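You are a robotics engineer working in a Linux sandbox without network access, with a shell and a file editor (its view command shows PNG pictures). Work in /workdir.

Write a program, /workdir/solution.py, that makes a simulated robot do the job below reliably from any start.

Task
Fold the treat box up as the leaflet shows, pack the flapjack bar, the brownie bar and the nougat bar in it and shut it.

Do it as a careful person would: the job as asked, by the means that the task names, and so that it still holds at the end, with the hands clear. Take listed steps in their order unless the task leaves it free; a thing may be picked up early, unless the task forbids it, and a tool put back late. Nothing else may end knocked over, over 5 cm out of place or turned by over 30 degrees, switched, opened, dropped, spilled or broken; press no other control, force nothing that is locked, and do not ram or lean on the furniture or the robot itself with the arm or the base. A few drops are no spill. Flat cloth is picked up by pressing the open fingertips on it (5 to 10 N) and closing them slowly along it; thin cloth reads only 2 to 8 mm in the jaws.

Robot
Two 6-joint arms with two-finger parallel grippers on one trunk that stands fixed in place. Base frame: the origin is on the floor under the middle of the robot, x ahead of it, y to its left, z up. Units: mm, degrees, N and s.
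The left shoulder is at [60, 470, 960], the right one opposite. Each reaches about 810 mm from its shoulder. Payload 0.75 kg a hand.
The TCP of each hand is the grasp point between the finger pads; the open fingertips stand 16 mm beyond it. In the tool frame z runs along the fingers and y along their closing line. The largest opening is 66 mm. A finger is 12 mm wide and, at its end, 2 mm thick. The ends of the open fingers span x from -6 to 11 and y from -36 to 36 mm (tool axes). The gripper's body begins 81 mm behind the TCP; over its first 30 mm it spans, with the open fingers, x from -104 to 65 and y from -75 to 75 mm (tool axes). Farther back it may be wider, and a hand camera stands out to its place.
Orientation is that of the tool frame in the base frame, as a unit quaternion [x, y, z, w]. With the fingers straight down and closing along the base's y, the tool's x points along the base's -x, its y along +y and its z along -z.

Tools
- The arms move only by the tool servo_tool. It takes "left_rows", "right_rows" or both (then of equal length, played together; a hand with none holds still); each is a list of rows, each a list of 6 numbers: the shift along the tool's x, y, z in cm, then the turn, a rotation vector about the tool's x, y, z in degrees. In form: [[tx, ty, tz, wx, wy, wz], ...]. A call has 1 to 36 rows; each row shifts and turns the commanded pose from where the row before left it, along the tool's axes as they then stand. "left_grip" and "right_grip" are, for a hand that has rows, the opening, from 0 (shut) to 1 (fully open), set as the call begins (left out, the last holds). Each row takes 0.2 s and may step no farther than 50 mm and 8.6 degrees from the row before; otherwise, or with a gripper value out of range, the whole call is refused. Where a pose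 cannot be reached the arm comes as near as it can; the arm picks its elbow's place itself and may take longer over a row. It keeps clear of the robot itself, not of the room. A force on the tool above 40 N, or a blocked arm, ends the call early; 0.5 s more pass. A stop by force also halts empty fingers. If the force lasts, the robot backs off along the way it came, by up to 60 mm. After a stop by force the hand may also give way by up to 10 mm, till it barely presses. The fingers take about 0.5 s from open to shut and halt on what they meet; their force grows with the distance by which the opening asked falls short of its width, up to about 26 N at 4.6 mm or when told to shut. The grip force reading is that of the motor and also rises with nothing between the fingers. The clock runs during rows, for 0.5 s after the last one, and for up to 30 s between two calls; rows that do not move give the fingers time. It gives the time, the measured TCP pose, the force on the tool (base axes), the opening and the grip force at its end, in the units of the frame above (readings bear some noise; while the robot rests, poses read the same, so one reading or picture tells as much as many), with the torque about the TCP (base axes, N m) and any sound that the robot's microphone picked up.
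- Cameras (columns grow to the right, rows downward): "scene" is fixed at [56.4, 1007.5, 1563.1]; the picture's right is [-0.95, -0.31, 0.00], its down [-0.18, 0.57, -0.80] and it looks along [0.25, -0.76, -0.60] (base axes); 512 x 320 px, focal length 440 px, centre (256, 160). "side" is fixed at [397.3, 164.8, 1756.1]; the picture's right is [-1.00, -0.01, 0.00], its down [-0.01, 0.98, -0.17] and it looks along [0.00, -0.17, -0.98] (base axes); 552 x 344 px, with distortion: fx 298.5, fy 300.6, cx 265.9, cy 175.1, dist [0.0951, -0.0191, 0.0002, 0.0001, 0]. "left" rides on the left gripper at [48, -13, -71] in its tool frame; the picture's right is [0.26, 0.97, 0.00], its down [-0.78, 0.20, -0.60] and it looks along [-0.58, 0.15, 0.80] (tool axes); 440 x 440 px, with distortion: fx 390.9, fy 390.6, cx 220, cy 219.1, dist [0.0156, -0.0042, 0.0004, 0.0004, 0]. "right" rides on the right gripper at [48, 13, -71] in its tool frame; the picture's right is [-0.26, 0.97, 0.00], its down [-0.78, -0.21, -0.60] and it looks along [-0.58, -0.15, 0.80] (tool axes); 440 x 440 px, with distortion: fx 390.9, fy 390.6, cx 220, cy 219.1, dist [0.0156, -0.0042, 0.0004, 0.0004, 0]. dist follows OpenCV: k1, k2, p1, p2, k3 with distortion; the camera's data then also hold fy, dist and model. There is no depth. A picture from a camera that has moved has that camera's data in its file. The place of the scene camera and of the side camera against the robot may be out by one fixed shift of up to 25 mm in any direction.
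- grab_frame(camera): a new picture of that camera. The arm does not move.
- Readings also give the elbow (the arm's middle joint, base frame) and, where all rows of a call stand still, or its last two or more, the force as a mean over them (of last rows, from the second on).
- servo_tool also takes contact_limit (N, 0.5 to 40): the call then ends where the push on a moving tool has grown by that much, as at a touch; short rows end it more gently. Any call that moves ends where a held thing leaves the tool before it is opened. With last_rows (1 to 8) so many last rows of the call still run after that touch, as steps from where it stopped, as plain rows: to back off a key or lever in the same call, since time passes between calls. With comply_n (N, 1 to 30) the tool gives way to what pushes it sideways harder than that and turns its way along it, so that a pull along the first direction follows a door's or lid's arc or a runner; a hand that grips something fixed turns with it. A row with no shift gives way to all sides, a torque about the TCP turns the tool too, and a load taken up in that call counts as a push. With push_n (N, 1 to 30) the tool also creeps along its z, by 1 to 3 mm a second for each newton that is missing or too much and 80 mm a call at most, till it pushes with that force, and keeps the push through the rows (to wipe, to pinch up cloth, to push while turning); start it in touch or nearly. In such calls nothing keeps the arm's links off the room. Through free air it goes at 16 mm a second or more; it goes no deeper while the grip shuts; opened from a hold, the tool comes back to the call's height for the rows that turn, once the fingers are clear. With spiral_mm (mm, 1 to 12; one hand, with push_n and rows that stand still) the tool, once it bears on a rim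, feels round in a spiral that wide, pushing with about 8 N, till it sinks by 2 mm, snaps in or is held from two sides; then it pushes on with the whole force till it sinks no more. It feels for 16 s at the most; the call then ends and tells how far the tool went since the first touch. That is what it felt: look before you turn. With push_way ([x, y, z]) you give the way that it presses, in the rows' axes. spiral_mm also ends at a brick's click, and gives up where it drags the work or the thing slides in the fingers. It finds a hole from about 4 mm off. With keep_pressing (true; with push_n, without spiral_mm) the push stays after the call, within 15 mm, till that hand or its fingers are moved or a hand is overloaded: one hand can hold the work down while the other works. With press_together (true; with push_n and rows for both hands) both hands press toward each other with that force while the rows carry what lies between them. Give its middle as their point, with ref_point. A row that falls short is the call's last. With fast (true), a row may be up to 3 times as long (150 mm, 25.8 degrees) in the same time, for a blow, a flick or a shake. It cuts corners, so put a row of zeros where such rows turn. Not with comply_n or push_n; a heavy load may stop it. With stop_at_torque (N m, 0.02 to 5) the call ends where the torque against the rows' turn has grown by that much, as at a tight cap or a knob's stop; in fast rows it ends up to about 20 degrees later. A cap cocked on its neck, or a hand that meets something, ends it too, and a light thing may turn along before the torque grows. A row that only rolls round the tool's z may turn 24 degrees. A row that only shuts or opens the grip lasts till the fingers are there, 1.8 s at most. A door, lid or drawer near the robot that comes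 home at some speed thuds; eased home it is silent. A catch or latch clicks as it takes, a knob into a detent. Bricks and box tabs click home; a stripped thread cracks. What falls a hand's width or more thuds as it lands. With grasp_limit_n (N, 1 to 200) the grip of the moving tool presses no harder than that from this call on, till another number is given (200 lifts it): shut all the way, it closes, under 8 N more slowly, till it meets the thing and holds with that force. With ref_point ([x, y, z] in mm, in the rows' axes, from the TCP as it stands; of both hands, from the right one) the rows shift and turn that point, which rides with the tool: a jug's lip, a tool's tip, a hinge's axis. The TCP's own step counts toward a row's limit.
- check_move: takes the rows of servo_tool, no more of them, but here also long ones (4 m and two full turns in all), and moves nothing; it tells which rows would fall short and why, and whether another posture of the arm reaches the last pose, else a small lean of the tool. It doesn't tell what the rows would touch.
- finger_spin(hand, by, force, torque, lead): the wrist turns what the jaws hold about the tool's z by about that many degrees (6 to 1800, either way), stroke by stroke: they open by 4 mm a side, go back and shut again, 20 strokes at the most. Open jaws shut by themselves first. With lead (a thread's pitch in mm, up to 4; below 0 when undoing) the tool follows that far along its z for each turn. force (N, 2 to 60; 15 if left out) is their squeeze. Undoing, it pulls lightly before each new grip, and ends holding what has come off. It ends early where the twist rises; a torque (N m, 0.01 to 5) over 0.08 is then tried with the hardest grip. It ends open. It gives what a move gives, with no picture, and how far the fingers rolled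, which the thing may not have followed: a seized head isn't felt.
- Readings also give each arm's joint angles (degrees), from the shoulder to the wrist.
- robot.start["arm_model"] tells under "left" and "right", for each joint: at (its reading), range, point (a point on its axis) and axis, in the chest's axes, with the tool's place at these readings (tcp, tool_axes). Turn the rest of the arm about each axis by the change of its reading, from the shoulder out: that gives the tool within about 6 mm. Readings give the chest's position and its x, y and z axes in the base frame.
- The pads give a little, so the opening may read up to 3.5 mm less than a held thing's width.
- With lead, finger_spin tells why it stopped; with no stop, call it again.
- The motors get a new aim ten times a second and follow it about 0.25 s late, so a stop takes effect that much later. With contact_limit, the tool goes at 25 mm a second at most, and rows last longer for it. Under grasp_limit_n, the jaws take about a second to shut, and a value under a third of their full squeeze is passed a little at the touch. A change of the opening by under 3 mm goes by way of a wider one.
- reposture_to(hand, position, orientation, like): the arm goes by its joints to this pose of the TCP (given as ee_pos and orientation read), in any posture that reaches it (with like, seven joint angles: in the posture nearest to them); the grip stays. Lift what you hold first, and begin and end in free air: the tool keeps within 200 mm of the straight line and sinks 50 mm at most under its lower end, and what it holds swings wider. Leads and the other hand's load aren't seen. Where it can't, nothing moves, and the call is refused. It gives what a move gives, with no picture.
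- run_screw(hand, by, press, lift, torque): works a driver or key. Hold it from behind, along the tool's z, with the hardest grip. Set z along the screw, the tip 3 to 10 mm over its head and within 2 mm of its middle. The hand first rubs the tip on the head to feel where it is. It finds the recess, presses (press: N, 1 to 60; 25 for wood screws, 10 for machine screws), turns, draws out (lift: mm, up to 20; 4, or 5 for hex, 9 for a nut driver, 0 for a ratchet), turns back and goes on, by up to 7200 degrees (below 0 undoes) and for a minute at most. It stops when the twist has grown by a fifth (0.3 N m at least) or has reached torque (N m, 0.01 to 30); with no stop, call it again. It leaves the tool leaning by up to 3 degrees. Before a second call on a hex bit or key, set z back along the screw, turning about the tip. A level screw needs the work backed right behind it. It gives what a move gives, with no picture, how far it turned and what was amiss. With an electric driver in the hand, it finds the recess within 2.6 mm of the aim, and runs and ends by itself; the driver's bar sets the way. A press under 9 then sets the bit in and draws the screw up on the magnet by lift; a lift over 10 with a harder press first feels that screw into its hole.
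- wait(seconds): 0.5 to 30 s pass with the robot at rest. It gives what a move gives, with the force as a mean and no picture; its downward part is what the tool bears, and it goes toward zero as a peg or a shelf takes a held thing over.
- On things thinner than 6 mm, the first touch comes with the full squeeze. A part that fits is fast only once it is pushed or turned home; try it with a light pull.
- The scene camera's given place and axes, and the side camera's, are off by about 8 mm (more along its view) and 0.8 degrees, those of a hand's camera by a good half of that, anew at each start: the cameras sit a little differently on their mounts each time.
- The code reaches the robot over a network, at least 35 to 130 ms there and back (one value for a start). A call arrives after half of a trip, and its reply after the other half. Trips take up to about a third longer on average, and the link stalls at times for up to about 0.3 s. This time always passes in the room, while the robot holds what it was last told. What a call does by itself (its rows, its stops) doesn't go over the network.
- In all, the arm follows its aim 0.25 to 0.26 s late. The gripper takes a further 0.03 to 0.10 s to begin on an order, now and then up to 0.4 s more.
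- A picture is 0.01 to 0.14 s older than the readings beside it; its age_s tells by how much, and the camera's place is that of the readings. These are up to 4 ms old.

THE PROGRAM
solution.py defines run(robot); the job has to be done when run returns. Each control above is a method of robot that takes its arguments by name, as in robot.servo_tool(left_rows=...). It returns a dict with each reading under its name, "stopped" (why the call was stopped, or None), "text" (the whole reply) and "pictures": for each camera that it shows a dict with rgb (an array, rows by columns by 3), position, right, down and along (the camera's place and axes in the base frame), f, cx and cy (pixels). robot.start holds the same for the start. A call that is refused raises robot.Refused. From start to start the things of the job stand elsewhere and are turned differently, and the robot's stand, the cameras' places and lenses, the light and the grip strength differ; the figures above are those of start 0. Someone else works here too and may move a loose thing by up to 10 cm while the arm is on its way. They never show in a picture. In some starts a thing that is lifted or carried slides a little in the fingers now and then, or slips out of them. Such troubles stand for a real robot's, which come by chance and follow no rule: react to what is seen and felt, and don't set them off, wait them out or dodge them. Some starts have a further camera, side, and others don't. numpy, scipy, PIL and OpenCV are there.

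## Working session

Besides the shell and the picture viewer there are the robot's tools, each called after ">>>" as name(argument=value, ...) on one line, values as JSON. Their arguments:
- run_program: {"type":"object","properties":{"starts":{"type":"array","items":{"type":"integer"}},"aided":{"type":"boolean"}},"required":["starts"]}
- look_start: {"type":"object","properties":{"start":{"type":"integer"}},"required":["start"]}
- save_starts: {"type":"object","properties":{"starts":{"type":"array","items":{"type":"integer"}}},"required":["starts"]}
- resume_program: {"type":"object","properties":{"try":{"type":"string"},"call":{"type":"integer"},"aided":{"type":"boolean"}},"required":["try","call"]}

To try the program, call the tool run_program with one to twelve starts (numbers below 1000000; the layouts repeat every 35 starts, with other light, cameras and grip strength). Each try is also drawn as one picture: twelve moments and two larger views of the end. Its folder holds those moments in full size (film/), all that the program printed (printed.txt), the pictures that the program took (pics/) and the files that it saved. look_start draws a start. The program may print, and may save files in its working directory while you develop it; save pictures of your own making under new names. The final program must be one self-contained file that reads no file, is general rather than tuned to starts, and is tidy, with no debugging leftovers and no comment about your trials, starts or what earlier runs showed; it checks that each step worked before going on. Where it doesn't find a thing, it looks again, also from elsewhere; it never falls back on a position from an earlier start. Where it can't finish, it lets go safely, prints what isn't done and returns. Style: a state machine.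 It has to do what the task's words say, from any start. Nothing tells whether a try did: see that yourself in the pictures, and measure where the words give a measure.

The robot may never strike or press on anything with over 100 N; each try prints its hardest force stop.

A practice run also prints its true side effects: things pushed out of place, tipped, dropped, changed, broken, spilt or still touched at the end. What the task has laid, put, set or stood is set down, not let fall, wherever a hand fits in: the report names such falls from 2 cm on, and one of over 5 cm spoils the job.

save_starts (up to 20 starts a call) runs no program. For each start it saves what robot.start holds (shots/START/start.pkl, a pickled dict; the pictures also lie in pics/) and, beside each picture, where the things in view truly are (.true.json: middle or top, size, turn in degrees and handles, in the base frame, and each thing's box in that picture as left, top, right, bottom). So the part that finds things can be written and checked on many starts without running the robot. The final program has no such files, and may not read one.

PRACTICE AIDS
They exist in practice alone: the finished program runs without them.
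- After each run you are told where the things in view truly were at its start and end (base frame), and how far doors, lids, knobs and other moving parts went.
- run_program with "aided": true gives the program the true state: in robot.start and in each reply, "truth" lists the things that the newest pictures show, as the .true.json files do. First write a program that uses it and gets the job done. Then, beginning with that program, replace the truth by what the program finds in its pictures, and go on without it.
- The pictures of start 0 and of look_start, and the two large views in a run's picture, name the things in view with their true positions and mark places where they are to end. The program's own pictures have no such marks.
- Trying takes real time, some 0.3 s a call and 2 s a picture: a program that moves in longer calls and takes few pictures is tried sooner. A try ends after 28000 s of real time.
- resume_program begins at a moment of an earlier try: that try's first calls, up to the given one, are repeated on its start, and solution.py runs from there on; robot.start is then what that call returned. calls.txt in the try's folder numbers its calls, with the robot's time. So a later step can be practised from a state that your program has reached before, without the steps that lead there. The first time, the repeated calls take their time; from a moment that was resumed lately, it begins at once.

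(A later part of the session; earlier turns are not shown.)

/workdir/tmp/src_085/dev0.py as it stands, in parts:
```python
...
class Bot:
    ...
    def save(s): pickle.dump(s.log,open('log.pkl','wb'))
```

>>> run_program(starts=[123,124,125,126,127,128,129,130,131,132,133,134])

```text
start 123: the program ran to its end; ended at 1809 s after 891 calls; force stops 0; side effects: none; picture: runs/085_start123/film.png
truly, at the start (base frame, mm): treat box middle [386.0, 141.0, 741.0], turned 7.0 degrees; flapjack bar middle [341.0, -172.0, 750.0], turned -80.0 degrees; treat box inside top [386.0, 143.0, 743.0], turned 7.0 degrees; brownie bar middle [421.0, -136.0, 750.0], turned 88.0 degrees; nougat bar middle [553.0, -154.0, 749.0], turned -87.0 degrees; treat box inner wall middle [406.0, -23.0, 741.0], turned to -0.0 degrees (shut 90.0, open 0.0); treat box wall top middle [403.0, 4.0, 741.0], turned to -0.0 degrees (shut 90.0, open 0.0); treat box left front ear middle [280.0, 15.0, 741.0], turned to -0.0 degrees (shut 90.0, open 0.0); treat box front wall middle [399.0, 31.0, 741.0], turned to -0.0 degrees (shut 90.0, open 0.0); treat box left side middle [266.0, 126.0, 741.0], turned to 0.0 degrees (shut 90.0, open 0.0); treat box back wall middle [372.0, 251.0, 741.0], turned to -0.0 degrees (shut 90.0, open 0.0); treat box left back ear middle [253.0, 236.0, 741.0], turned to 0.0 degrees (shut 90.0, open 0.0); treat box right side middle [506.0, 156.0, 741.0], turned to 0.0 degrees (shut 90.0, open 0.0); treat box right front ear middle [519.0, 44.0, 741.0], turned to -0.0 degrees (shut 90.0, open 0.0); treat box right back ear middle [492.0, 265.0, 741.0], turned to 0.0 degrees (shut 90.0, open 0.0); treat box lid middle [360.0, 356.0, 741.0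], turned to 0.0 degrees (shut 90.0, open 0.0)
truly, at the end (base frame, mm): treat box middle [407.0, 11.0, 741.0], turned 1.0 degrees; flapjack bar middle [348.0, 15.0, 753.0], turned -88.0 degrees; treat box inside top [407.0, 13.0, 743.0], turned 1.0 degrees; brownie bar middle [410.0, 13.0, 753.0], turned -89.0 degrees; nougat bar middle [469.0, 15.0, 752.0], turned -89.0 degrees; thumb screw middle [465.0, 565.0, 763.0], turned 90.0 degrees; thumb screw middle [525.0, 565.0, 763.0], turned 90.0 degrees; treat box right back ear middle [475.0, 96.0, 766.0], turned to 89.4 degrees (shut 90.0, open 0.0); parts pad middle [465.0, 640.0, 750.0], turned -90.0 degrees; treat box back wall middle [405.0, 99.0, 766.0], turned to 87.5 degrees (shut 90.0, open 0.0); treat box wall top middle [408.0, -72.0, 789.0], turned to 93.4 degrees (shut 90.0, open 0.0); box leaflet middle [775.0, 173.0, 873.0], turned -92.0 degrees; camera cover middle [493.0, 670.0, 755.0], turned -90.0 degrees; treat box right front ear middle [476.0, -71.0, 766.0], turned to 89.6 degrees (shut 90.0, open 0.0); face plate middle [390.0, 670.0, 761.0], turned -90.0 degrees; treat box front wall middle [409.0, -76.0, 766.0], turned to 89.4 degrees (shut 90.0, open 0.0)
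truly, parts that move: treat box inner wall turns from 90 (shut) to 0 (open) degrees: -0 at the start, -0.1 to 109.7 on the way, 85.8 at the end; treat box wall top turns from 90 (shut) to 0 (open) degrees: -0 at the start, -0 to 98 on the way, 93.4 at the end; treat box left front ear turns from 90 (shut) to 0 (open) degrees: -0 at the start, -20.5 to 141.6 on the way, 89.6 at the end; treat box front wall turns from 90 (shut) to 0 (open) degrees: -0 at the start, -0.1 to 90.6 on the way, 89.4 at the end; treat box left side turns from 90 (shut) to 0 (open) degrees: 0 at the start, 0 to 142.9 on the way, 89.7 at the end; treat box back wall turns from 90 (shut) to 0 (open) degrees: -0 at the start, -0.7 to 90.5 on the way, 87.5 at the end; treat box left back ear turns from 90 (shut) to 0 (open) degrees: 0 at the start, -20.5 to 152.2 on the way, 89.4 at the end; treat box right side turns from 90 (shut) to 0 (open) degrees: 0 at the start, 0 to 148.9 on the way, 89.8 at the end

start 124: the program ran to its end; ended at 1915 s after 948 calls; force stops 0; side effects: none; picture: runs/085_start124/film.png
truly, at the start (base frame, mm): treat box middle [400.0, 18.0, 741.0], turned -18.0 degrees; flapjack bar middle [327.0, -229.0, 750.0], turned -131.0 degrees; treat box inside top [401.0, 20.0, 743.0], turned -18.0 degrees; brownie bar middle [451.0, -283.0, 750.0], turned 150.0 degrees; nougat bar middle [644.0, -171.0, 749.0], turned -62.0 degrees; treat box inner wall middle [348.0, -138.0, 741.0], turned to 0.0 degrees (shut 90.0, open 0.0); treat box right front ear middle [479.0, -127.0, 741.0], turned to -0.0 degrees (shut 90.0, open 0.0); treat box left side middle [286.0, 56.0, 741.0], turned to 0.0 degrees (shut 90.0, open 0.0); treat box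 wall top middle [356.0, -113.0, 741.0], turned to -0.0 degrees (shut 90.0, open 0.0); treat box left front ear middle [250.0, -50.0, 741.0], turned to -0.0 degrees (shut 90.0, open 0.0); treat box front wall middle [365.0, -87.0, 741.0], turned to -0.0 degrees (shut 90.0, open 0.0); treat box left back ear middle [321.0, 161.0, 741.0], turned to 0.0 degrees (shut 90.0, open 0.0); treat box back wall middle [435.0, 123.0, 741.0], turned to -0.0 degrees (shut 90.0, open 0.0); treat box right side middle [515.0, -20.0, 741.0], turned to 0.0 degrees (shut 90.0, open 0.0); treat box left lid wing middle [365.0, 261.0, 741.0], turned to 0.0 degrees (shut 90.0, open 0.0); treat box lid middle [469.0, 223.0, 741.0], turned to 0.0 degrees (shut 90.0, open 0.0)
truly, at the end (base frame, mm): treat box middle [407.0, 17.0, 741.0], turned 1.0 degrees; flapjack bar middle [349.0, 24.0, 753.0], turned -89.0 degrees; treat box inside top [407.0, 18.0, 743.0], turned 1.0 degrees; brownie bar middle [410.0, 24.0, 753.0], turned 91.0 degrees; nougat bar middle [466.0, 24.0, 752.0], turned -89.0 degrees; thumb screw middle [465.0, 465.0, 763.0], turned 90.0 degrees; thumb screw middle [525.0, 465.0, 763.0], turned 90.0 degrees; parts pad middle [465.0, 540.0, 750.0], turned -90.0 degrees; camera cover middle [493.0, 570.0, 755.0], turned -90.0 degrees; face plate middle [390.0, 570.0, 761.0], turned -90.0 degrees; treat box right back ear middle [476.0, 101.0, 766.0], turned to 89.4 degrees (shut 90.0, open 0.0); treat box back wall middle [406.0, 104.0, 766.0], turned to 87.6 degrees (shut 90.0, open 0.0); treat box wall top middle [409.0, -67.0, 789.0], turned to 94.0 degrees (shut 90.0, open 0.0); box leaflet middle [741.0, 119.0, 873.0], turned -96.0 degrees; treat box left back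 ear middle [337.0, 99.0, 766.0], turned to 89.9 degrees (shut 90.0, open 0.0); light switch rocker middle [886.0, -486.0, 1193.0], turned to 7.0 degrees (shut -7.0, open 7.0)
truly, parts that move: treat box inner wall turns from 90 (shut) to 0 (open) degrees: 0 at the start, -0.1 to 109.4 on the way, 85.2 at the end; treat box right front ear turns from 90 (shut) to 0 (open) degrees: -0 at the start, -41.7 to 152.7 on the way, 89.6 at the end; treat box left side turns from 90 (shut) to 0 (open) degrees: 0 at the start, 0 to 142.2 on the way, 89.8 at the end; treat box wall top turns from 90 (shut) to 0 (open) degrees: -0 at the start, -0 to 98 on the way, 94 at the end; treat box left front ear turns from 90 (shut) to 0 (open) degrees: -0 at the start, -17.4 to 145.2 on the way, 89.6 at the end; treat box front wall turns from 90 (shut) to 0 (open) degrees: -0 at the start, -0.1 to 90.7 on the way, 89.4 at the end; treat box left back ear turns from 90 (shut) to 0 (open) degrees: 0 at the start, -17.4 to 158.1 on the way, 89.9 at the end; treat box back wall turns from 90 (shut) to 0 (open) degrees: -0 at the start, -0.3 to 90.6 on the way, 87.6 at the end

start 125: the program ran to its end; ended at 1937 s after 946 calls; force stops 0; side effects: none; picture: runs/085_start125/film.png
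truly, at the start (base frame, mm): treat box middle [371.0, 105.0, 741.0], turned -5.0 degrees; flapjack bar middle [471.0, -169.0, 750.0], turned -19.0 degrees; treat box inside top [371.0, 107.0, 743.0], turned -5.0 degrees; brownie bar middle [642.0, -222.0, 750.0], turned 79.0 degrees; nougat bar middle [538.0, -255.0, 749.0], turned -1.0 degrees; treat box left side middle [250.0, 116.0, 741.0], turned to 0.0 degrees (shut 90.0, open 0.0); treat box front wall middle [361.0, -5.0, 741.0], turned to -0.0 degrees (shut 90.0, open 0.0); treat box wall top middle [358.0, -32.0, 741.0], turned to -0.0 degrees (shut 90.0, open 0.0); treat box left front ear middle [240.0, 4.0, 741.0], turned to -0.0 degrees (shut 90.0, open 0.0); treat box back wall middle [381.0, 216.0, 741.0], turned to -0.0 degrees (shut 90.0, open 0.0); treat box inner wall middle [356.0, -59.0, 741.0], turned to 0.0 degrees (shut 90.0, open 0.0); treat box right side middle [491.0, 94.0, 741.0], turned to 0.0 degrees (shut 90.0, open 0.0); treat box left back ear middle [261.0, 226.0, 741.0], turned to 0.0 degrees (shut 90.0, open 0.0); treat box right front ear middle [480.0, -18.0, 741.0], turned to -0.0 degrees (shut 90.0, open 0.0); treat box right back ear middle [501.0, 204.0, 741.0], turned to 0.0 degrees (shut 90.0, open 0.0); treat box lid middle [390.0, 321.0, 741.0], turned to 0.0 degrees (shut 90.0, open 0.0)
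truly, at the end (base frame, mm): treat box middle [408.0, 25.0, 741.0], turned 1.0 degrees; flapjack bar middle [350.0, 31.0, 753.0], turned 91.0 degrees; treat box inside top [408.0, 27.0, 743.0], turned 1.0 degrees; brownie bar middle [411.0, 33.0, 753.0], turned 90.0 degrees; nougat bar middle [466.0, 27.0, 752.0], turned -90.0 degrees; thumb screw middle [465.0, 515.0, 763.0], turned 90.0 degrees; thumb screw middle [525.0, 515.0, 763.0], turned 90.0 degrees; parts pad middle [465.0, 590.0, 750.0], turned -90.0 degrees; camera cover middle [493.0, 620.0, 755.0], turned -90.0 degrees; face plate middle [390.0, 620.0, 761.0], turned -90.0 degrees; treat box right back ear middle [477.0, 109.0, 766.0], turned to 89.4 degrees (shut 90.0, open 0.0); treat box back wall middle [407.0, 113.0, 766.0], turned to 87.5 degrees (shut 90.0, open 0.0); treat box left back ear middle [338.0, 108.0, 766.0], turned to 89.4 degrees (shut 90.0, open 0.0); treat box wall top middle [409.0, -58.0, 789.0], turned to 93.4 degrees (shut 90.0, open 0.0); treat box right front ear middle [476.0, -58.0, 766.0], turned to 89.6 degrees (shut 90.0, open 0.0); treat box front wall middle [409.0, -62.0, 766.0], turned to 89.4 degrees (shut 90.0, open 0.0)
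truly, parts that move: treat box left side turns from 90 (shut) to 0 (open) degrees: 0 at the start, 0 to 143.8 on the way, 89.8 at the end; treat box front wall turns from 90 (shut) to 0 (open) degrees: -0 at the start, -0.1 to 90.7 on the way, 89.4 at the end; treat box wall top turns from 90 (shut) to 0 (open) degrees: -0 at the start, -0 to 97.3 on the way, 93.4 at the end; treat box left front ear turns from 90 (shut) to 0 (open) degrees: -0 at the start, -21.4 to 141.6 on the way, 89.6 at the end; treat box back wall turns from 90 (shut) to 0 (open) degrees: -0 at the start, -1.3 to 90.6 on the way, 87.5 at the end; treat box inner wall turns from 90 (shut) to 0 (open) degrees: 0 at the start, 0 to 108.4 on the way, 85.8 at the end; treat box right side turns from 90 (shut) to 0 (open) degrees: 0 at the start, 0 to 146.8 on the way, 89.8 at the end; treat box left back ear turns from 90 (shut) to 0 (open) degrees: 0 at the start, -21.3 to 152.3 on the way, 89.4 at the end

start 126: the program ran to its end; ended at 1997 s after 982 calls; force stops 0; side effects: none; picture: runs/085_start126/film.png
truly, at the start (base frame, mm): treat box middle [473.0, 37.0, 741.0], turned 6.0 degrees; flapjack bar middle [315.0, -100.0, 750.0], turned -79.0 degrees; treat box inside top [473.0, 38.0, 743.0], turned 6.0 degrees; brownie bar middle [476.0, -128.0, 753.0], turned 135.0 degrees; nougat bar middle [611.0, -134.0, 751.0], turned -144.0 degrees; treat box left back ear middle [341.0, 133.0, 741.0], turned to 0.0 degrees (shut 90.0, open 0.0); treat box left side middle [353.0, 23.0, 741.0], turned to -0.0 degrees (shut 90.0, open 0.0); treat box back wall middle [461.0, 147.0, 741.0], turned to 0.0 degrees (shut 90.0, open 0.0); treat box left lid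 wing middle [339.0, 243.0, 741.0], turned to 0.0 degrees (shut 90.0, open 0.0); treat box left front ear middle [365.0, -88.0, 742.0], turned to -0.0 degrees (shut 90.0, open 0.0); treat box lid middle [449.0, 252.0, 741.0], turned to 0.0 degrees (shut 90.0, open 0.0); treat box front wall middle [485.0, -73.0, 741.0], turned to -0.0 degrees (shut 90.0, open 0.0); treat box wall top middle [488.0, -101.0, 741.0], turned to -0.0 degrees (shut 90.0, open 0.0); treat box right back ear middle [580.0, 159.0, 741.0], turned to 0.0 degrees (shut 90.0, open 0.0); treat box right side middle [593.0, 50.0, 741.0], turned to 0.0 degrees (shut 90.0, open 0.0); treat box inner wall middle [491.0, -127.0, 741.0], turned to 0.0 degrees (shut 90.0, open 0.0)
truly, at the end (base frame, mm): treat box middle [402.0, 18.0, 741.0], turned -1.0 degrees; flapjack bar middle [344.0, 25.0, 753.0], turned -90.0 degrees; treat box inside top [402.0, 20.0, 743.0], turned -1.0 degrees; brownie bar middle [405.0, 25.0, 753.0], turned 89.0 degrees; nougat bar middle [462.0, 15.0, 752.0], turned -91.0 degrees; thumb screw middle [465.0, 565.0, 763.0], turned 90.0 degrees; thumb screw middle [525.0, 565.0, 763.0], turned 90.0 degrees; treat box right back ear middle [473.0, 101.0, 766.0], turned to 89.4 degrees (shut 90.0, open 0.0); treat box back wall middle [403.0, 106.0, 766.0], turned to 87.5 degrees (shut 90.0, open 0.0); parts pad middle [465.0, 640.0, 750.0], turned -90.0 degrees; box leaflet middle [742.0, 147.0, 873.0], turned -91.0 degrees; camera cover middle [493.0, 670.0, 755.0], turned -90.0 degrees; face plate middle [390.0, 670.0, 761.0], turned -90.0 degrees; treat box left back ear middle [334.0, 102.0, 766.0], turned to 89.4 degrees (shut 90.0, open 0.0); treat box wall top middle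 [401.0, -65.0, 789.0], turned to 93.5 degrees (shut 90.0, open 0.0); treat box right front ear middle [469.0, -66.0, 766.0], turned to 89.6 degrees (shut 90.0, open 0.0)
truly, parts that move: treat box left back ear turns from 90 (shut) to 0 (open) degrees: 0 at the start, -22.5 to 150.7 on the way, 89.4 at the end; treat box left side turns from 90 (shut) to 0 (open) degrees: -0 at the start, -0 to 143.9 on the way, 89.8 at the end; treat box back wall turns from 90 (shut) to 0 (open) degrees: 0 at the start, -0.2 to 90.5 on the way, 87.5 at the end; treat box left lid wing turns from 90 (shut) to 0 (open) degrees: 0 at the start, 0 to 157.6 on the way, 90 at the end; treat box left front ear turns from 90 (shut) to 0 (open) degrees: -0 at the start, -22.5 to 146.8 on the way, 89.6 at the end; treat box lid turns from 90 (shut) to 0 (open) degrees: 0 at the start, -0.6 to 94.7 on the way, 94.7 at the end; treat box front wall turns from 90 (shut) to 0 (open) degrees: -0 at the start, -0.1 to 90.9 on the way, 89.4 at the end; treat box wall top turns from 90 (shut) to 0 (open) degrees: -0 at the start, -0 to 98 on the way, 93.5 at the end

start 127: the program ran to its end; ended at 1823 s after 887 calls; force stops 0; side effects: none; picture: runs/085_start127/film.png
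truly, at the start (base frame, mm): treat box middle [399.0, 7.0, 741.0], turned 28.0 degrees; flapjack bar middle [331.0, -263.0, 750.0], turned -86.0 degrees; treat box inside top [399.0, 8.0, 743.0], turned 28.0 degrees; brownie bar middle [425.0, -260.0, 750.0], turned 133.0 degrees; nougat bar middle [626.0, -301.0, 749.0], turned -122.0 degrees; treat box left side middle [293.0, -50.0, 741.0], turned to 0.0 degrees (shut 90.0, open 0.0); treat box left back ear middle [241.0, 48.0, 741.0], turned to 0.0 degrees (shut 90.0, open 0.0); treat box back wall middle [347.0, 105.0, 741.0], turned to -0.0 degrees (shut 90.0, open 0.0); treat box left front ear middle [346.0, -149.0, 741.0], turned to -0.0 degrees (shut 90.0, open 0.0); treat box left lid wing middle [199.0, 149.0, 741.0], turned to 0.0 degrees (shut 90.0, open 0.0); treat box front wall middle [452.0, -91.0, 741.0], turned to -0.0 degrees (shut 90.0, open 0.0); treat box lid middle [298.0, 198.0, 741.0], turned to -0.0 degrees (shut 90.0, open 0.0); treat box wall top middle [464.0, -115.0, 741.0], turned to -0.0 degrees (shut 90.0, open 0.0); treat box right side middle [506.0, 64.0, 741.0], turned to 0.0 degrees (shut 90.0, open 0.0); treat box right back ear middle [454.0, 161.0, 741.0], turned to 0.0 degrees (shut 90.0, open 0.0); treat box inner wall middle [477.0, -139.0, 741.0], turned to -0.0 degrees (shut 90.0, open 0.0)
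truly, at the end (base frame, mm): treat box middle [405.0, 1.0, 741.0], turned 1.0 degrees; flapjack bar middle [347.0, 10.0, 753.0], turned -89.0 degrees; treat box inside top [405.0, 3.0, 743.0], turned 1.0 degrees; brownie bar middle [407.0, 7.0, 753.0], turned 91.0 degrees; nougat bar middle [465.0, 4.0, 752.0], turned -89.0 degrees; thumb screw middle [465.0, 465.0, 763.0], turned 90.0 degrees; thumb screw middle [525.0, 465.0, 763.0], turned 90.0 degrees; parts pad middle [465.0, 540.0, 750.0], turned -90.0 degrees; camera cover middle [493.0, 570.0, 755.0], turned -90.0 degrees; face plate middle [390.0, 570.0, 761.0], turned -90.0 degrees; treat box wall top middle [406.0, -83.0, 789.0], turned to 93.5 degrees (shut 90.0, open 0.0); treat box right back ear middle [474.0, 85.0, 766.0], turned to 89.4 degrees (shut 90.0, open 0.0); treat box back wall middle [404.0, 89.0, 766.0], turned to 87.6 degrees (shut 90.0, open 0.0); treat box right front ear middle [473.0, -82.0, 766.0], turned to 89.6 degrees (shut 90.0, open 0.0); treat box front wall middle [406.0, -86.0, 766.0], turned to 89.4 degrees (shut 90.0, open 0.0); treat box inner wall middle [406.0, -79.0, 766.0], turned to 85.7 degrees (shut 90.0, open 0.0)
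truly, parts that move: treat box left side turns from 90 (shut) to 0 (open) degrees: 0 at the start, 0 to 143.2 on the way, 89.7 at the end; treat box left back ear turns from 90 (shut) to 0 (open) degrees: 0 at the start, -20.2 to 154.3 on the way, 89.4 at the end; treat box back wall turns from 90 (shut) to 0 (open) degrees: -0 at the start, -0.3 to 90.5 on the way, 87.6 at the end; treat box left front ear turns from 90 (shut) to 0 (open) degrees: -0 at the start, -20.2 to 144.7 on the way, 89.6 at the end; treat box left lid wing turns from 90 (shut) to 0 (open) degrees: 0 at the start, 0 to 166.3 on the way, 97.6 at the end; treat box front wall turns from 90 (shut) to 0 (open) degrees: -0 at the start, -0.1 to 90.7 on the way, 89.4 at the end; treat box lid turns from 90 (shut) to 0 (open) degrees: -0 at the start, -0.6 to 94.7 on the way, 94.7 at the end; treat box wall top turns from 90 (shut) to 0 (open) degrees: -0 at the start, -0 to 98.1 on the way, 93.5 at the end

start 128: the program ran to its end; ended at 2213 s after 1049 calls; force stops 0; side effects: none; picture: runs/085_start128/film.png
truly, at the start (base frame, mm): treat box middle [376.0, -62.0, 742.0], turned 12.0 degrees; flapjack bar middle [305.0, -243.0, 753.0], turned 55.0 degrees; treat box inside top [376.0, -60.0, 743.0], turned 12.0 degrees; brownie bar middle [461.0, -236.0, 753.0], turned 105.0 degrees; nougat bar middle [628.0, -263.0, 749.0], turned -112.0 degrees; treat box left back ear middle [236.0, 22.0, 741.0], turned to 0.0 degrees (shut 90.0, open 0.0); treat box back wall middle [354.0, 47.0, 741.0], turned to 0.0 degrees (shut 90.0, open 0.0); treat box left side middle [258.0, -86.0, 742.0], turned to 0.0 degrees (shut 90.0, open 0.0); treat box left lid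 wing middle [223.0, 131.0, 741.0], turned to 0.0 degrees (shut 90.0, open 0.0); treat box lid middle [332.0, 150.0, 741.0], turned to 0.0 degrees (shut 90.0, open 0.0); treat box right back ear middle [472.0, 71.0, 741.0], turned to 0.0 degrees (shut 90.0, open 0.0); treat box left front ear middle [281.0, -196.0, 741.0], turned to -0.0 degrees (shut 90.0, open 0.0); treat box front wall middle [399.0, -170.0, 742.0], turned to -0.0 degrees (shut 90.0, open 0.0); treat box right side middle [494.0, -37.0, 742.0], turned to -0.0 degrees (shut 90.0, open 0.0); treat box inner wall middle [410.0, -223.0, 741.0], turned to 0.0 degrees (shut 90.0, open 0.0); treat box wall top middle [404.0, -197.0, 742.0], turned to -0.0 degrees (shut 90.0, open 0.0)
truly, at the end (base frame, mm): treat box middle [411.0, 17.0, 741.0], turned 0.0 degrees; flapjack bar middle [352.0, 24.0, 753.0], turned -90.0 degrees; treat box inside top [411.0, 18.0, 743.0], turned 0.0 degrees; brownie bar middle [415.0, 27.0, 753.0], turned -90.0 degrees; nougat bar middle [467.0, 30.0, 752.0], turned -91.0 degrees; thumb screw middle [475.0, 465.0, 763.0], turned 90.0 degrees; thumb screw middle [415.0, 465.0, 763.0], turned 90.0 degrees; parts pad middle [415.0, 540.0, 750.0], turned -90.0 degrees; camera cover middle [443.0, 570.0, 755.0], turned -90.0 degrees; face plate middle [340.0, 570.0, 761.0], turned -90.0 degrees; treat box right back ear middle [480.0, 100.0, 766.0], turned to 89.4 degrees (shut 90.0, open 0.0); treat box back wall middle [411.0, 104.0, 766.0], turned to 87.5 degrees (shut 90.0, open 0.0); treat box wall top middle [411.0, -67.0, 789.0], turned to 93.3 degrees (shut 90.0, open 0.0); treat box right front ear middle [478.0, -67.0, 766.0], turned to 89.6 degrees (shut 90.0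, open 0.0); treat box left back ear middle [341.0, 100.0, 766.0], turned to 89.4 degrees (shut 90.0, open 0.0); treat box front wall middle [411.0, -70.0, 766.0], turned to 89.4 degrees (shut 90.0, open 0.0)
truly, parts that move: treat box left back ear turns from 90 (shut) to 0 (open) degrees: 0 at the start, -34.4 to 151.1 on the way, 89.4 at the end; treat box back wall turns from 90 (shut) to 0 (open) degrees: 0 at the start, -0.8 to 90.5 on the way, 87.5 at the end; treat box left side turns from 90 (shut) to 0 (open) degrees: 0 at the start, 0 to 148.1 on the way, 89.8 at the end; treat box left lid wing turns from 90 (shut) to 0 (open) degrees: 0 at the start, 0 to 166.8 on the way, 97.4 at the end; treat box lid turns from 90 (shut) to 0 (open) degrees: 0 at the start, -0.6 to 94.7 on the way, 94.7 at the end; treat box right back ear turns from 90 (shut) to 0 (open) degrees: 0 at the start, -33.2 to 150.5 on the way, 89.4 at the end; treat box left front ear turns from 90 (shut) to 0 (open) degrees: -0 at the start, -34.3 to 142.4 on the way, 89.6 at the end; treat box front wall turns from 90 (shut) to 0 (open) degrees: -0 at the start, -0.1 to 90.6 on the way, 89.4 at the end

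start 129: the program ran to its end; ended at 2009 s after 971 calls; force stops 2, the hardest at 40 N; side effects: none; picture: runs/085_start129/film.png
truly, at the start (base frame, mm): treat box middle [486.0, 163.0, 742.0], turned 19.0 degrees; flapjack bar middle [314.0, -106.0, 750.0], turned -75.0 degrees; treat box inside top [485.0, 165.0, 743.0], turned 19.0 degrees; brownie bar middle [474.0, -156.0, 750.0], turned 86.0 degrees; nougat bar middle [606.0, -185.0, 749.0], turned 175.0 degrees; treat box left side middle [371.0, 124.0, 742.0], turned to -0.0 degrees (shut 90.0, open 0.0); treat box left back ear middle [336.0, 229.0, 742.0], turned to -0.0 degrees (shut 90.0, open 0.0); treat box left front ear middle [408.0, 18.0, 742.0], turned to 0.0 degrees (shut 90.0, open 0.0); treat box back wall middle [450.0, 268.0, 742.0], turned to -0.1 degrees (shut 90.0, open 0.0); treat box front wall middle [521.0, 59.0, 742.0], turned to 0.0 degrees (shut 90.0, open 0.0); treat box wall top middle [530.0, 33.0, 742.0], turned to 0.0 degrees (shut 90.0, open 0.0); treat box left lid wing middle [310.0, 335.0, 741.0], turned to 0.0 degrees (shut 90.0, open 0.0); treat box inner wall middle [539.0, 7.0, 742.0], turned to 0.0 degrees (shut 90.0, open 0.0); treat box lid middle [415.0, 368.0, 741.0], turned to 0.1 degrees (shut 90.0, open 0.0); treat box right side middle [600.0, 203.0, 742.0], turned to -0.0 degrees (shut 90.0, open 0.0); treat box right back ear middle [564.0, 307.0, 742.0], turned to -0.0 degrees (shut 90.0, open 0.0)
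truly, at the end (base frame, mm): treat box middle [407.0, 20.0, 741.0], turned 0.0 degrees; flapjack bar middle [351.0, 22.0, 753.0], turned -89.0 degrees; treat box inside top [407.0, 22.0, 743.0], turned 0.0 degrees; brownie bar middle [413.0, 24.0, 753.0], turned -89.0 degrees; nougat bar middle [468.0, 31.0, 752.0], turned -90.0 degrees; thumb screw middle [465.0, 565.0, 763.0], turned 90.0 degrees; thumb screw middle [525.0, 565.0, 763.0], turned 90.0 degrees; treat box right back ear middle [476.0, 104.0, 766.0], turned to 89.6 degrees (shut 90.0, open 0.0); treat box back wall middle [407.0, 108.0, 766.0], turned to 87.6 degrees (shut 90.0, open 0.0); parts pad middle [465.0, 640.0, 750.0], turned -90.0 degrees; treat box wall top middle [408.0, -63.0, 789.0], turned to 93.5 degrees (shut 90.0, open 0.0); camera cover middle [493.0, 670.0, 755.0], turned -90.0 degrees; treat box left back ear middle [337.0, 103.0, 766.0], turned to 89.9 degrees (shut 90.0, open 0.0); face plate middle [390.0, 670.0, 761.0], turned -90.0 degrees; treat box right front ear middle [476.0, -63.0, 766.0], turned to 89.6 degrees (shut 90.0, open 0.0); treat box front wall middle [408.0, -67.0, 766.0], turned to 89.4 degrees (shut 90.0, open 0.0)
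truly, parts that move: treat box left side turns from 90 (shut) to 0 (open) degrees: -0 at the start, -0 to 146 on the way, 89.7 at the end; treat box left back ear turns from 90 (shut) to 0 (open) degrees: -0 at the start, -27.8 to 166.2 on the way, 89.9 at the end; treat box left front ear turns from 90 (shut) to 0 (open) degrees: 0 at the start, -27.8 to 140 on the way, 89.6 at the end; treat box back wall turns from 90 (shut) to 0 (open) degrees: -0.1 at the start, -0.2 to 90.7 on the way, 87.6 at the end; treat box front wall turns from 90 (shut) to 0 (open) degrees: 0 at the start, -0.1 to 90.6 on the way, 89.4 at the end; treat box wall top turns from 90 (shut) to 0 (open) degrees: 0 at the start, -0.2 to 97.9 on the way, 93.5 at the end; treat box left lid wing turns from 90 (shut) to 0 (open) degrees: 0 at the start, 0 to 164.1 on the way, 95.8 at the end; treat box inner wall turns from 90 (shut) to 0 (open) degrees: 0 at the start, 0 to 108.7 on the way, 85.7 at the end

start 130: the program ran to its end; ended at 2030 s after 957 calls; force stops 0; side effects: none; picture: runs/085_start130/film.png
truly, at the start (base frame, mm): treat box middle [484.0, 155.0, 741.0], turned 11.0 degrees; flapjack bar middle [347.0, -150.0, 750.0], turned 48.0 degrees; treat box inside top [484.0, 156.0, 743.0], turned 11.0 degrees; brownie bar middle [467.0, -119.0, 750.0], turned -66.0 degrees; nougat bar middle [607.0, -158.0, 749.0], turned 53.0 degrees; treat box left side middle [365.0, 132.0, 741.0], turned to 0.0 degrees (shut 90.0, open 0.0); treat box left back ear middle [345.0, 241.0, 741.0], turned to 0.0 degrees (shut 90.0, open 0.0); treat box left front ear middle [386.0, 22.0, 741.0], turned to -0.0 degrees (shut 90.0, open 0.0); treat box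 back wall middle [463.0, 264.0, 741.0], turned to -0.0 degrees (shut 90.0, open 0.0); treat box front wall middle [504.0, 46.0, 741.0], turned to -0.0 degrees (shut 90.0, open 0.0); treat box left lid wing middle [334.0, 350.0, 741.0], turned to 0.0 degrees (shut 90.0, open 0.0); treat box wall top middle [510.0, 19.0, 741.0], turned to -0.0 degrees (shut 90.0, open 0.0); treat box inner wall middle [515.0, -7.0, 741.0], turned to 0.0 degrees (shut 90.0, open 0.0); treat box lid middle [444.0, 367.0, 741.0], turned to 0.0 degrees (shut 90.0, open 0.0); treat box right side middle [602.0, 177.0, 741.0], turned to 0.0 degrees (shut 90.0, open 0.0); treat box right back ear middle [582.0, 285.0, 741.0], turned to 0.0 degrees (shut 90.0, open 0.0)
truly, at the end (base frame, mm): treat box middle [411.0, 20.0, 741.0], turned 0.0 degrees; flapjack bar middle [352.0, 29.0, 753.0], turned 90.0 degrees; treat box inside top [411.0, 22.0, 743.0], turned 0.0 degrees; brownie bar middle [414.0, 29.0, 753.0], turned -90.0 degrees; nougat bar middle [471.0, 27.0, 752.0], turned 89.0 degrees; thumb screw middle [465.0, 565.0, 763.0], turned 90.0 degrees; thumb screw middle [525.0, 565.0, 763.0], turned 90.0 degrees; treat box right back ear middle [481.0, 103.0, 766.0], turned to 89.4 degrees (shut 90.0, open 0.0); treat box back wall middle [412.0, 108.0, 766.0], turned to 87.5 degrees (shut 90.0, open 0.0); parts pad middle [465.0, 640.0, 750.0], turned -90.0 degrees; box leaflet middle [756.0, 173.0, 873.0], turned -93.0 degrees; camera cover middle [493.0, 670.0, 755.0], turned -90.0 degrees; treat box wall top middle [411.0, -63.0, 789.0], turned to 93.4 degrees (shut 90.0, open 0.0); face plate middle [390.0, 670.0, 761.0], turned -90.0 degrees; treat box left back ear middle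 [342.0, 104.0, 766.0], turned to 89.4 degrees (shut 90.0, open 0.0); treat box right front ear middle [479.0, -64.0, 766.0], turned to 89.6 degrees (shut 90.0, open 0.0)
truly, parts that move: treat box left side turns from 90 (shut) to 0 (open) degrees: 0 at the start, 0 to 144 on the way, 89.8 at the end; treat box left back ear turns from 90 (shut) to 0 (open) degrees: 0 at the start, -22.2 to 151.9 on the way, 89.4 at the end; treat box left front ear turns from 90 (shut) to 0 (open) degrees: -0 at the start, -22.2 to 142 on the way, 89.6 at the end; treat box back wall turns from 90 (shut) to 0 (open) degrees: -0 at the start, -0.4 to 90.5 on the way, 87.5 at the end; treat box front wall turns from 90 (shut) to 0 (open) degrees: -0 at the start, -0 to 90.6 on the way, 89.4 at the end; treat box left lid wing turns from 90 (shut) to 0 (open) degrees: 0 at the start, 0 to 164 on the way, 94.9 at the end; treat box wall top turns from 90 (shut) to 0 (open) degrees: -0 at the start, -0.1 to 97.8 on the way, 93.4 at the end; treat box inner wall turns from 90 (shut) to 0 (open) degrees: 0 at the start, 0 to 108.8 on the way, 85.7 at the end

start 131: the program ran to its end; ended at 2139 s after 1019 calls; force stops 2, the hardest at 40 N; side effects: none; picture: runs/085_start131/film.png
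truly, at the start (base frame, mm): treat box middle [389.0, 29.0, 741.0], turned 23.0 degrees; flapjack bar middle [499.0, -267.0, 750.0], turned 180.0 degrees; treat box inside top [389.0, 31.0, 743.0], turned 23.0 degrees; brownie bar middle [655.0, -262.0, 750.0], turned -20.0 degrees; nougat bar middle [520.0, -172.0, 749.0], turned -168.0 degrees; treat box left back ear middle [235.0, 84.0, 741.0], turned to 0.0 degrees (shut 90.0, open 0.0); treat box left side middle [278.0, -18.0, 741.0], turned to 0.0 degrees (shut 90.0, open 0.0); treat box back wall middle [346.0, 131.0, 741.0], turned to -0.0 degrees (shut 90.0, open 0.0); treat box inner wall middle [453.0, -123.0, 741.0], turned to -0.0 degrees (shut 90.0, open 0.0); treat box left lid wing middle [202.0, 188.0, 741.0], turned to 0.0 degrees (shut 90.0, open 0.0); treat box left front ear middle [322.0, -121.0, 741.0], turned to -0.0 degrees (shut 90.0, open 0.0); treat box lid middle [305.0, 228.0, 741.0], turned to -0.0 degrees (shut 90.0, open 0.0); treat box wall top middle [443.0, -98.0, 741.0], turned to -0.0 degrees (shut 90.0, open 0.0); treat box front wall middle [432.0, -73.0, 741.0], turned to -0.0 degrees (shut 90.0, open 0.0); treat box right back ear middle [457.0, 178.0, 741.0], turned to 0.0 degrees (shut 90.0, open 0.0); treat box right side middle [500.0, 76.0, 741.0], turned to 0.0 degrees (shut 90.0, open 0.0)
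truly, at the end (base frame, mm): treat box middle [408.0, 22.0, 741.0], turned 0.0 degrees; flapjack bar middle [350.0, 31.0, 753.0], turned 90.0 degrees; treat box inside top [408.0, 23.0, 743.0], turned 0.0 degrees; brownie bar middle [411.0, 29.0, 753.0], turned 90.0 degrees; nougat bar middle [469.0, 25.0, 752.0], turned -91.0 degrees; thumb screw middle [465.0, 515.0, 763.0], turned 90.0 degrees; thumb screw middle [525.0, 515.0, 763.0], turned 90.0 degrees; parts pad middle [465.0, 590.0, 750.0], turned -90.0 degrees; camera cover middle [493.0, 620.0, 755.0], turned -90.0 degrees; face plate middle [390.0, 620.0, 761.0], turned -90.0 degrees; treat box right back ear middle [478.0, 105.0, 766.0], turned to 89.4 degrees (shut 90.0, open 0.0); treat box back wall middle [408.0, 109.0, 766.0], turned to 87.5 degrees (shut 90.0, open 0.0); treat box wall top middle [407.0, -62.0, 789.0], turned to 93.7 degrees (shut 90.0, open 0.0); treat box left back ear middle [339.0, 105.0, 766.0], turned to 89.4 degrees (shut 90.0, open 0.0); treat box front wall middle [407.0, -65.0, 766.0], turned to 89.4 degrees (shut 90.0, open 0.0); treat box inner wall middle [407.0, -58.0, 765.0], turned to 85.4 degrees (shut 90.0, open 0.0)
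truly, parts that move: treat box left back ear turns from 90 (shut) to 0 (open) degrees: 0 at the start, -18.6 to 149.6 on the way, 89.4 at the end; treat box left side turns from 90 (shut) to 0 (open) degrees: 0 at the start, 0 to 142.6 on the way, 89.8 at the end; treat box back wall turns from 90 (shut) to 0 (open) degrees: -0 at the start, -0.5 to 90.5 on the way, 87.5 at the end; treat box inner wall turns from 90 (shut) to 0 (open) degrees: -0 at the start, -0.1 to 107.1 on the way, 85.4 at the end; treat box left lid wing turns from 90 (shut) to 0 (open) degrees: 0 at the start, 0 to 166.8 on the way, 95.8 at the end; treat box left front ear turns from 90 (shut) to 0 (open) degrees: -0 at the start, -18.6 to 142.8 on the way, 89.6 at the end; treat box lid turns from 90 (shut) to 0 (open) degrees: -0 at the start, -0.6 to 94.8 on the way, 94.8 at the end; treat box wall top turns from 90 (shut) to 0 (open) degrees: -0 at the start, -0 to 98.6 on the way, 93.7 at the end

start 132: the program ran to its end; ended at 1933 s after 918 calls; force stops 0; side effects: none; picture: runs/085_start132/film.png
truly, at the start (base frame, mm): treat box middle [447.0, 51.0, 741.0], turned 0.0 degrees; flapjack bar middle [320.0, -190.0, 750.0], turned -71.0 degrees; treat box inside top [447.0, 52.0, 743.0], turned 0.0 degrees; brownie bar middle [450.0, -221.0, 750.0], turned -124.0 degrees; nougat bar middle [565.0, -273.0, 749.0], turned -108.0 degrees; treat box left side middle [326.0, 51.0, 741.0], turned to 0.0 degrees (shut 90.0, open 0.0); treat box left front ear middle [325.0, -61.0, 741.0], turned to -0.0 degrees (shut 90.0, open 0.0); treat box inner wall middle [446.0, -114.0, 741.0], turned to 0.0 degrees (shut 90.0, open 0.0); treat box front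 wall middle [446.0, -60.0, 741.0], turned to -0.0 degrees (shut 90.0, open 0.0); treat box wall top middle [446.0, -88.0, 741.0], turned to -0.0 degrees (shut 90.0, open 0.0); treat box left back ear middle [327.0, 161.0, 741.0], turned to 0.0 degrees (shut 90.0, open 0.0); treat box back wall middle [447.0, 161.0, 741.0], turned to -0.0 degrees (shut 90.0, open 0.0); treat box right front ear middle [566.0, -63.0, 741.0], turned to -0.0 degrees (shut 90.0, open 0.0); treat box right side middle [567.0, 50.0, 741.0], turned to 0.0 degrees (shut 90.0, open 0.0); treat box left lid wing middle [337.0, 271.0, 741.0], turned to 0.0 degrees (shut 90.0, open 0.0); treat box right back ear middle [568.0, 160.0, 741.0], turned to 0.0 degrees (shut 90.0, open 0.0)
truly, at the end (base frame, mm): treat box middle [400.0, 19.0, 741.0], turned 1.0 degrees; flapjack bar middle [342.0, 24.0, 753.0], turned -89.0 degrees; treat box inside top [400.0, 21.0, 743.0], turned 1.0 degrees; brownie bar middle [403.0, 26.0, 753.0], turned -89.0 degrees; nougat bar middle [459.0, 24.0, 752.0], turned -89.0 degrees; thumb screw middle [465.0, 465.0, 763.0], turned 90.0 degrees; thumb screw middle [525.0, 465.0, 763.0], turned 90.0 degrees; parts pad middle [465.0, 540.0, 750.0], turned -90.0 degrees; camera cover middle [493.0, 570.0, 755.0], turned -90.0 degrees; face plate middle [390.0, 570.0, 761.0], turned -90.0 degrees; treat box right back ear middle [468.0, 104.0, 766.0], turned to 89.4 degrees (shut 90.0, open 0.0); treat box back wall middle [399.0, 107.0, 766.0], turned to 87.5 degrees (shut 90.0, open 0.0); treat box wall top middle [402.0, -64.0, 789.0], turned to 93.6 degrees (shut 90.0, open 0.0); treat box right front ear middle [469.0, -63.0, 766.0], turned to 89.6 degrees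 (shut 90.0, open 0.0); treat box left back ear middle [329.0, 102.0, 766.0], turned to 89.4 degrees (shut 90.0, open 0.0); treat box front wall middle [402.0, -67.0, 766.0], turned to 89.4 degrees (shut 90.0, open 0.0)
truly, parts that move: treat box left side turns from 90 (shut) to 0 (open) degrees: 0 at the start, 0 to 146.4 on the way, 89.8 at the end; treat box left front ear turns from 90 (shut) to 0 (open) degrees: -0 at the start, -28 to 143.2 on the way, 89.6 at the end; treat box inner wall turns from 90 (shut) to 0 (open) degrees: 0 at the start, -0.1 to 107.4 on the way, 85.6 at the end; treat box front wall turns from 90 (shut) to 0 (open) degrees: -0 at the start, -0 to 90.7 on the way, 89.4 at the end; treat box wall top turns from 90 (shut) to 0 (open) degrees: -0 at the start, -0 to 98.4 on the way, 93.6 at the end; treat box left back ear turns from 90 (shut) to 0 (open) degrees: 0 at the start, -27.9 to 151.1 on the way, 89.4 at the end; treat box back wall turns from 90 (shut) to 0 (open) degrees: -0 at the start, -0.9 to 90.5 on the way, 87.5 at the end; treat box right front ear turns from 90 (shut) to 0 (open) degrees: -0 at the start, -27.9 to 150.8 on the way, 89.6 at the end

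start 133: the program ran to its end; ended at 1985 s after 934 calls; force stops 0; side effects: none; picture: runs/085_start133/film.png
truly, at the start (base frame, mm): treat box middle [354.0, 94.0, 742.0], turned 33.0 degrees; flapjack bar middle [312.0, -193.0, 750.0], turned -26.0 degrees; treat box inside top [353.0, 96.0, 743.0], turned 33.0 degrees; brownie bar middle [644.0, -185.0, 750.0], turned -34.0 degrees; nougat bar middle [444.0, -188.0, 749.0], turned 180.0 degrees; treat box left side middle [253.0, 28.0, 742.0], turned to -0.0 degrees (shut 90.0, open 0.0); treat box front wall middle [415.0, 1.0, 742.0], turned to 0.0 degrees (shut 90.0, open 0.0); treat box back wall middle [294.0, 187.0, 742.0], turned to -0.1 degrees (shut 90.0, open 0.0); treat box wall top middle [430.0, -21.0, 742.0], turned to 0.0 degrees (shut 90.0, open 0.0); treat box left front ear middle [315.0, -66.0, 742.0], turned to -0.0 degrees (shut 90.0, open 0.0); treat box right side middle [455.0, 160.0, 742.0], turned to -0.0 degrees (shut 90.0, open 0.0); treat box left back ear middle [193.0, 120.0, 742.0], turned to -0.0 degrees (shut 90.0, open 0.0); treat box inner wall middle [445.0, -44.0, 742.0], turned to 0.0 degrees (shut 90.0, open 0.0); treat box right front ear middle [517.0, 66.0, 742.0], turned to -0.0 degrees (shut 90.0, open 0.0); treat box right back ear middle [395.0, 252.0, 742.0], turned to -0.0 degrees (shut 90.0, open 0.0); treat box lid middle [236.0, 275.0, 741.0], turned to 0.1 degrees (shut 90.0, open 0.0)
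truly, at the end (base frame, mm): treat box middle [391.0, 23.0, 741.0], turned 0.0 degrees; flapjack bar middle [332.0, 28.0, 753.0], turned -90.0 degrees; treat box inside top [391.0, 25.0, 743.0], turned 0.0 degrees; brownie bar middle [397.0, 33.0, 753.0], turned 90.0 degrees; nougat bar middle [452.0, 28.0, 752.0], turned 90.0 degrees; thumb screw middle [475.0, 515.0, 763.0], turned 90.0 degrees; thumb screw middle [415.0, 515.0, 763.0], turned 90.0 degrees; box leaflet middle [691.0, 171.0, 873.0], turned -92.0 degrees; parts pad middle [415.0, 590.0, 750.0], turned -90.0 degrees; camera cover middle [443.0, 620.0, 755.0], turned -90.0 degrees; treat box right back ear middle [461.0, 107.0, 766.0], turned to 89.4 degrees (shut 90.0, open 0.0); treat box back wall middle [392.0, 111.0, 766.0], turned to 87.5 degrees (shut 90.0, open 0.0); face plate middle [340.0, 620.0, 761.0], turned -90.0 degrees; treat box wall top middle [391.0, -60.0, 789.0], turned to 93.6 degrees (shut 90.0, open 0.0); treat box left back ear middle [322.0, 107.0, 766.0], turned to 89.4 degrees (shut 90.0, open 0.0); treat box right front ear middle [459.0, -60.0, 766.0], turned to 89.6 degrees (shut 90.0, open 0.0)
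truly, parts that move: treat box left side turns from 90 (shut) to 0 (open) degrees: -0 at the start, -0 to 146.5 on the way, 89.8 at the end; treat box front wall turns from 90 (shut) to 0 (open) degrees: 0 at the start, -0.1 to 90.7 on the way, 89.4 at the end; treat box back wall turns from 90 (shut) to 0 (open) degrees: -0.1 at the start, -0.5 to 90.5 on the way, 87.5 at the end; treat box wall top turns from 90 (shut) to 0 (open) degrees: 0 at the start, 0 to 98.6 on the way, 93.6 at the end; treat box left front ear turns from 90 (shut) to 0 (open) degrees: -0 at the start, -28.6 to 145.9 on the way, 89.6 at the end; treat box right side turns from 90 (shut) to 0 (open) degrees: -0 at the start, -0 to 144.8 on the way, 89.8 at the end; treat box left back ear turns from 90 (shut) to 0 (open) degrees: -0 at the start, -28.6 to 152.6 on the way, 89.4 at the end; treat box inner wall turns from 90 (shut) to 0 (open) degrees: 0 at the start, 0 to 107.4 on the way, 85.5 at the end

start 134: the program ran to its end; ended at 1880 s after 938 calls; force stops 0; side effects: none; picture: runs/085_start134/film.png
truly, at the start (base frame, mm): treat box middle [368.0, 110.0, 741.0], turned -3.0 degrees; flapjack bar middle [310.0, -96.0, 752.0], turned 1.0 degrees; treat box inside top [368.0, 112.0, 743.0], turned -3.0 degrees; brownie bar middle [591.0, -126.0, 750.0], turned -79.0 degrees; nougat bar middle [463.0, -149.0, 749.0], turned 54.0 degrees; treat box back wall middle [374.0, 221.0, 741.0], turned to 0.0 degrees (shut 90.0, open 0.0); treat box right back ear middle [494.0, 214.0, 741.0], turned to 0.0 degrees (shut 90.0, open 0.0); treat box lid middle [380.0, 326.0, 741.0], turned to 0.0 degrees (shut 90.0, open 0.0); treat box right side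 middle [489.0, 104.0, 741.0], turned to -0.0 degrees (shut 90.0, open 0.0); treat box right lid wing middle [490.0, 323.0, 741.0], turned to 0.0 degrees (shut 90.0, open 0.0); treat box left back ear middle [254.0, 227.0, 741.0], turned to 0.0 degrees (shut 90.0, open 0.0); treat box left lid wing middle [270.0, 335.0, 741.0], turned to 0.0 degrees (shut 90.0, open 0.0); treat box left side middle [248.0, 117.0, 741.0], turned to 0.0 degrees (shut 90.0, open 0.0); treat box inner wall middle [359.0, -55.0, 741.0], turned to -0.0 degrees (shut 90.0, open 0.0); treat box lid flap middle [385.0, 427.0, 741.0], turned to 0.0 degrees (shut 90.0, open 0.0); box leaflet middle [712.0, 196.0, 873.0], turned -85.0 degrees
truly, at the end (base frame, mm): treat box middle [403.0, 21.0, 741.0], turned -2.0 degrees; flapjack bar middle [347.0, 36.0, 753.0], turned -91.0 degrees; treat box inside top [403.0, 23.0, 743.0], turned -2.0 degrees; brownie bar middle [411.0, 36.0, 753.0], turned -91.0 degrees; nougat bar middle [463.0, 29.0, 752.0], turned 88.0 degrees; thumb screw middle [475.0, 565.0, 763.0], turned 90.0 degrees; thumb screw middle [415.0, 565.0, 763.0], turned 90.0 degrees; box leaflet middle [712.0, 196.0, 873.0], turned -85.0 degrees; light switch rocker middle [836.0, -386.0, 1193.0], turned to 7.0 degrees (shut -7.0, open 7.0); second light switch rocker middle [836.0, -413.0, 1193.0], turned to 7.0 degrees (shut -7.0, open 7.0); treat box right back ear middle [476.0, 102.0, 766.0], turned to 89.4 degrees (shut 90.0, open 0.0); treat box back wall middle [407.0, 109.0, 766.0], turned to 87.5 degrees (shut 90.0, open 0.0); parts pad middle [415.0, 640.0, 750.0], turned -90.0 degrees; camera cover middle [443.0, 670.0, 755.0], turned -90.0 degrees; treat box left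 back ear middle [337.0, 108.0, 766.0], turned to 89.4 degrees (shut 90.0, open 0.0); treat box wall top middle [400.0, -62.0, 789.0], turned to 93.5 degrees (shut 90.0, open 0.0)
truly, parts that move: treat box back wall turns from 90 (shut) to 0 (open) degrees: 0 at the start, -0.4 to 90.5 on the way, 87.5 at the end; treat box right back ear turns from 90 (shut) to 0 (open) degrees: 0 at the start, -30.2 to 151.6 on the way, 89.4 at the end; treat box lid turns from 90 (shut) to 0 (open) degrees: 0 at the start, -0.5 to 94.7 on the way, 94.7 at the end; treat box right side turns from 90 (shut) to 0 (open) degrees: -0 at the start, -0 to 147.3 on the way, 89.8 at the end; treat box right lid wing turns from 90 (shut) to 0 (open) degrees: 0 at the start, 0 to 163.1 on the way, 93.5 at the end; treat box left back ear turns from 90 (shut) to 0 (open) degrees: 0 at the start, -27 to 152.4 on the way, 89.4 at the end; treat box left lid wing turns from 90 (shut) to 0 (open) degrees: 0 at the start, 0 to 168.7 on the way, 98.9 at the end; treat box left side turns from 90 (shut) to 0 (open) degrees: 0 at the start, 0 to 146.3 on the way, 89.8 at the end
```

```bash
cd /workdir && wc -c runs/085_*/printed.txt; cat runs/085_*/printed.txt; python3 - <<'E'
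import glob
from PIL import Image,ImageDraw
ds=sorted(glob.glob('runs/085_*')); S=400
W=Image.new('RGB',(S*4,S*3))
for i,d in enumerate(ds):
    f=sorted(glob.glob(d+'/pics/*_left.png'),key=lambda f:int(f.split('/')[-1].split('_')[0]))
    im=Image.open(f[-1]).convert('RGB'); im.thumbnail((S,S)); ImageDraw.Draw(im).text((4,4),d[9:]+' '+f[-1].split('/')[-1],fill='yellow'); W.paste(im,(S*(i%4),S*(i//4)))
W.save('tmp/ends.png')
E
```

```text
0 runs/085_start123/printed.txt
0 runs/085_start124/printed.txt
0 runs/085_start125/printed.txt
0 runs/085_start126/printed.txt
0 runs/085_start127/printed.txt
0 runs/085_start128/printed.txt
0 runs/085_start129/printed.txt
0 runs/085_start130/printed.txt
0 runs/085_start131/printed.txt
0 runs/085_start132/printed.txt
0 runs/085_start133/printed.txt
0 runs/085_start134/printed.txt
0 total
```

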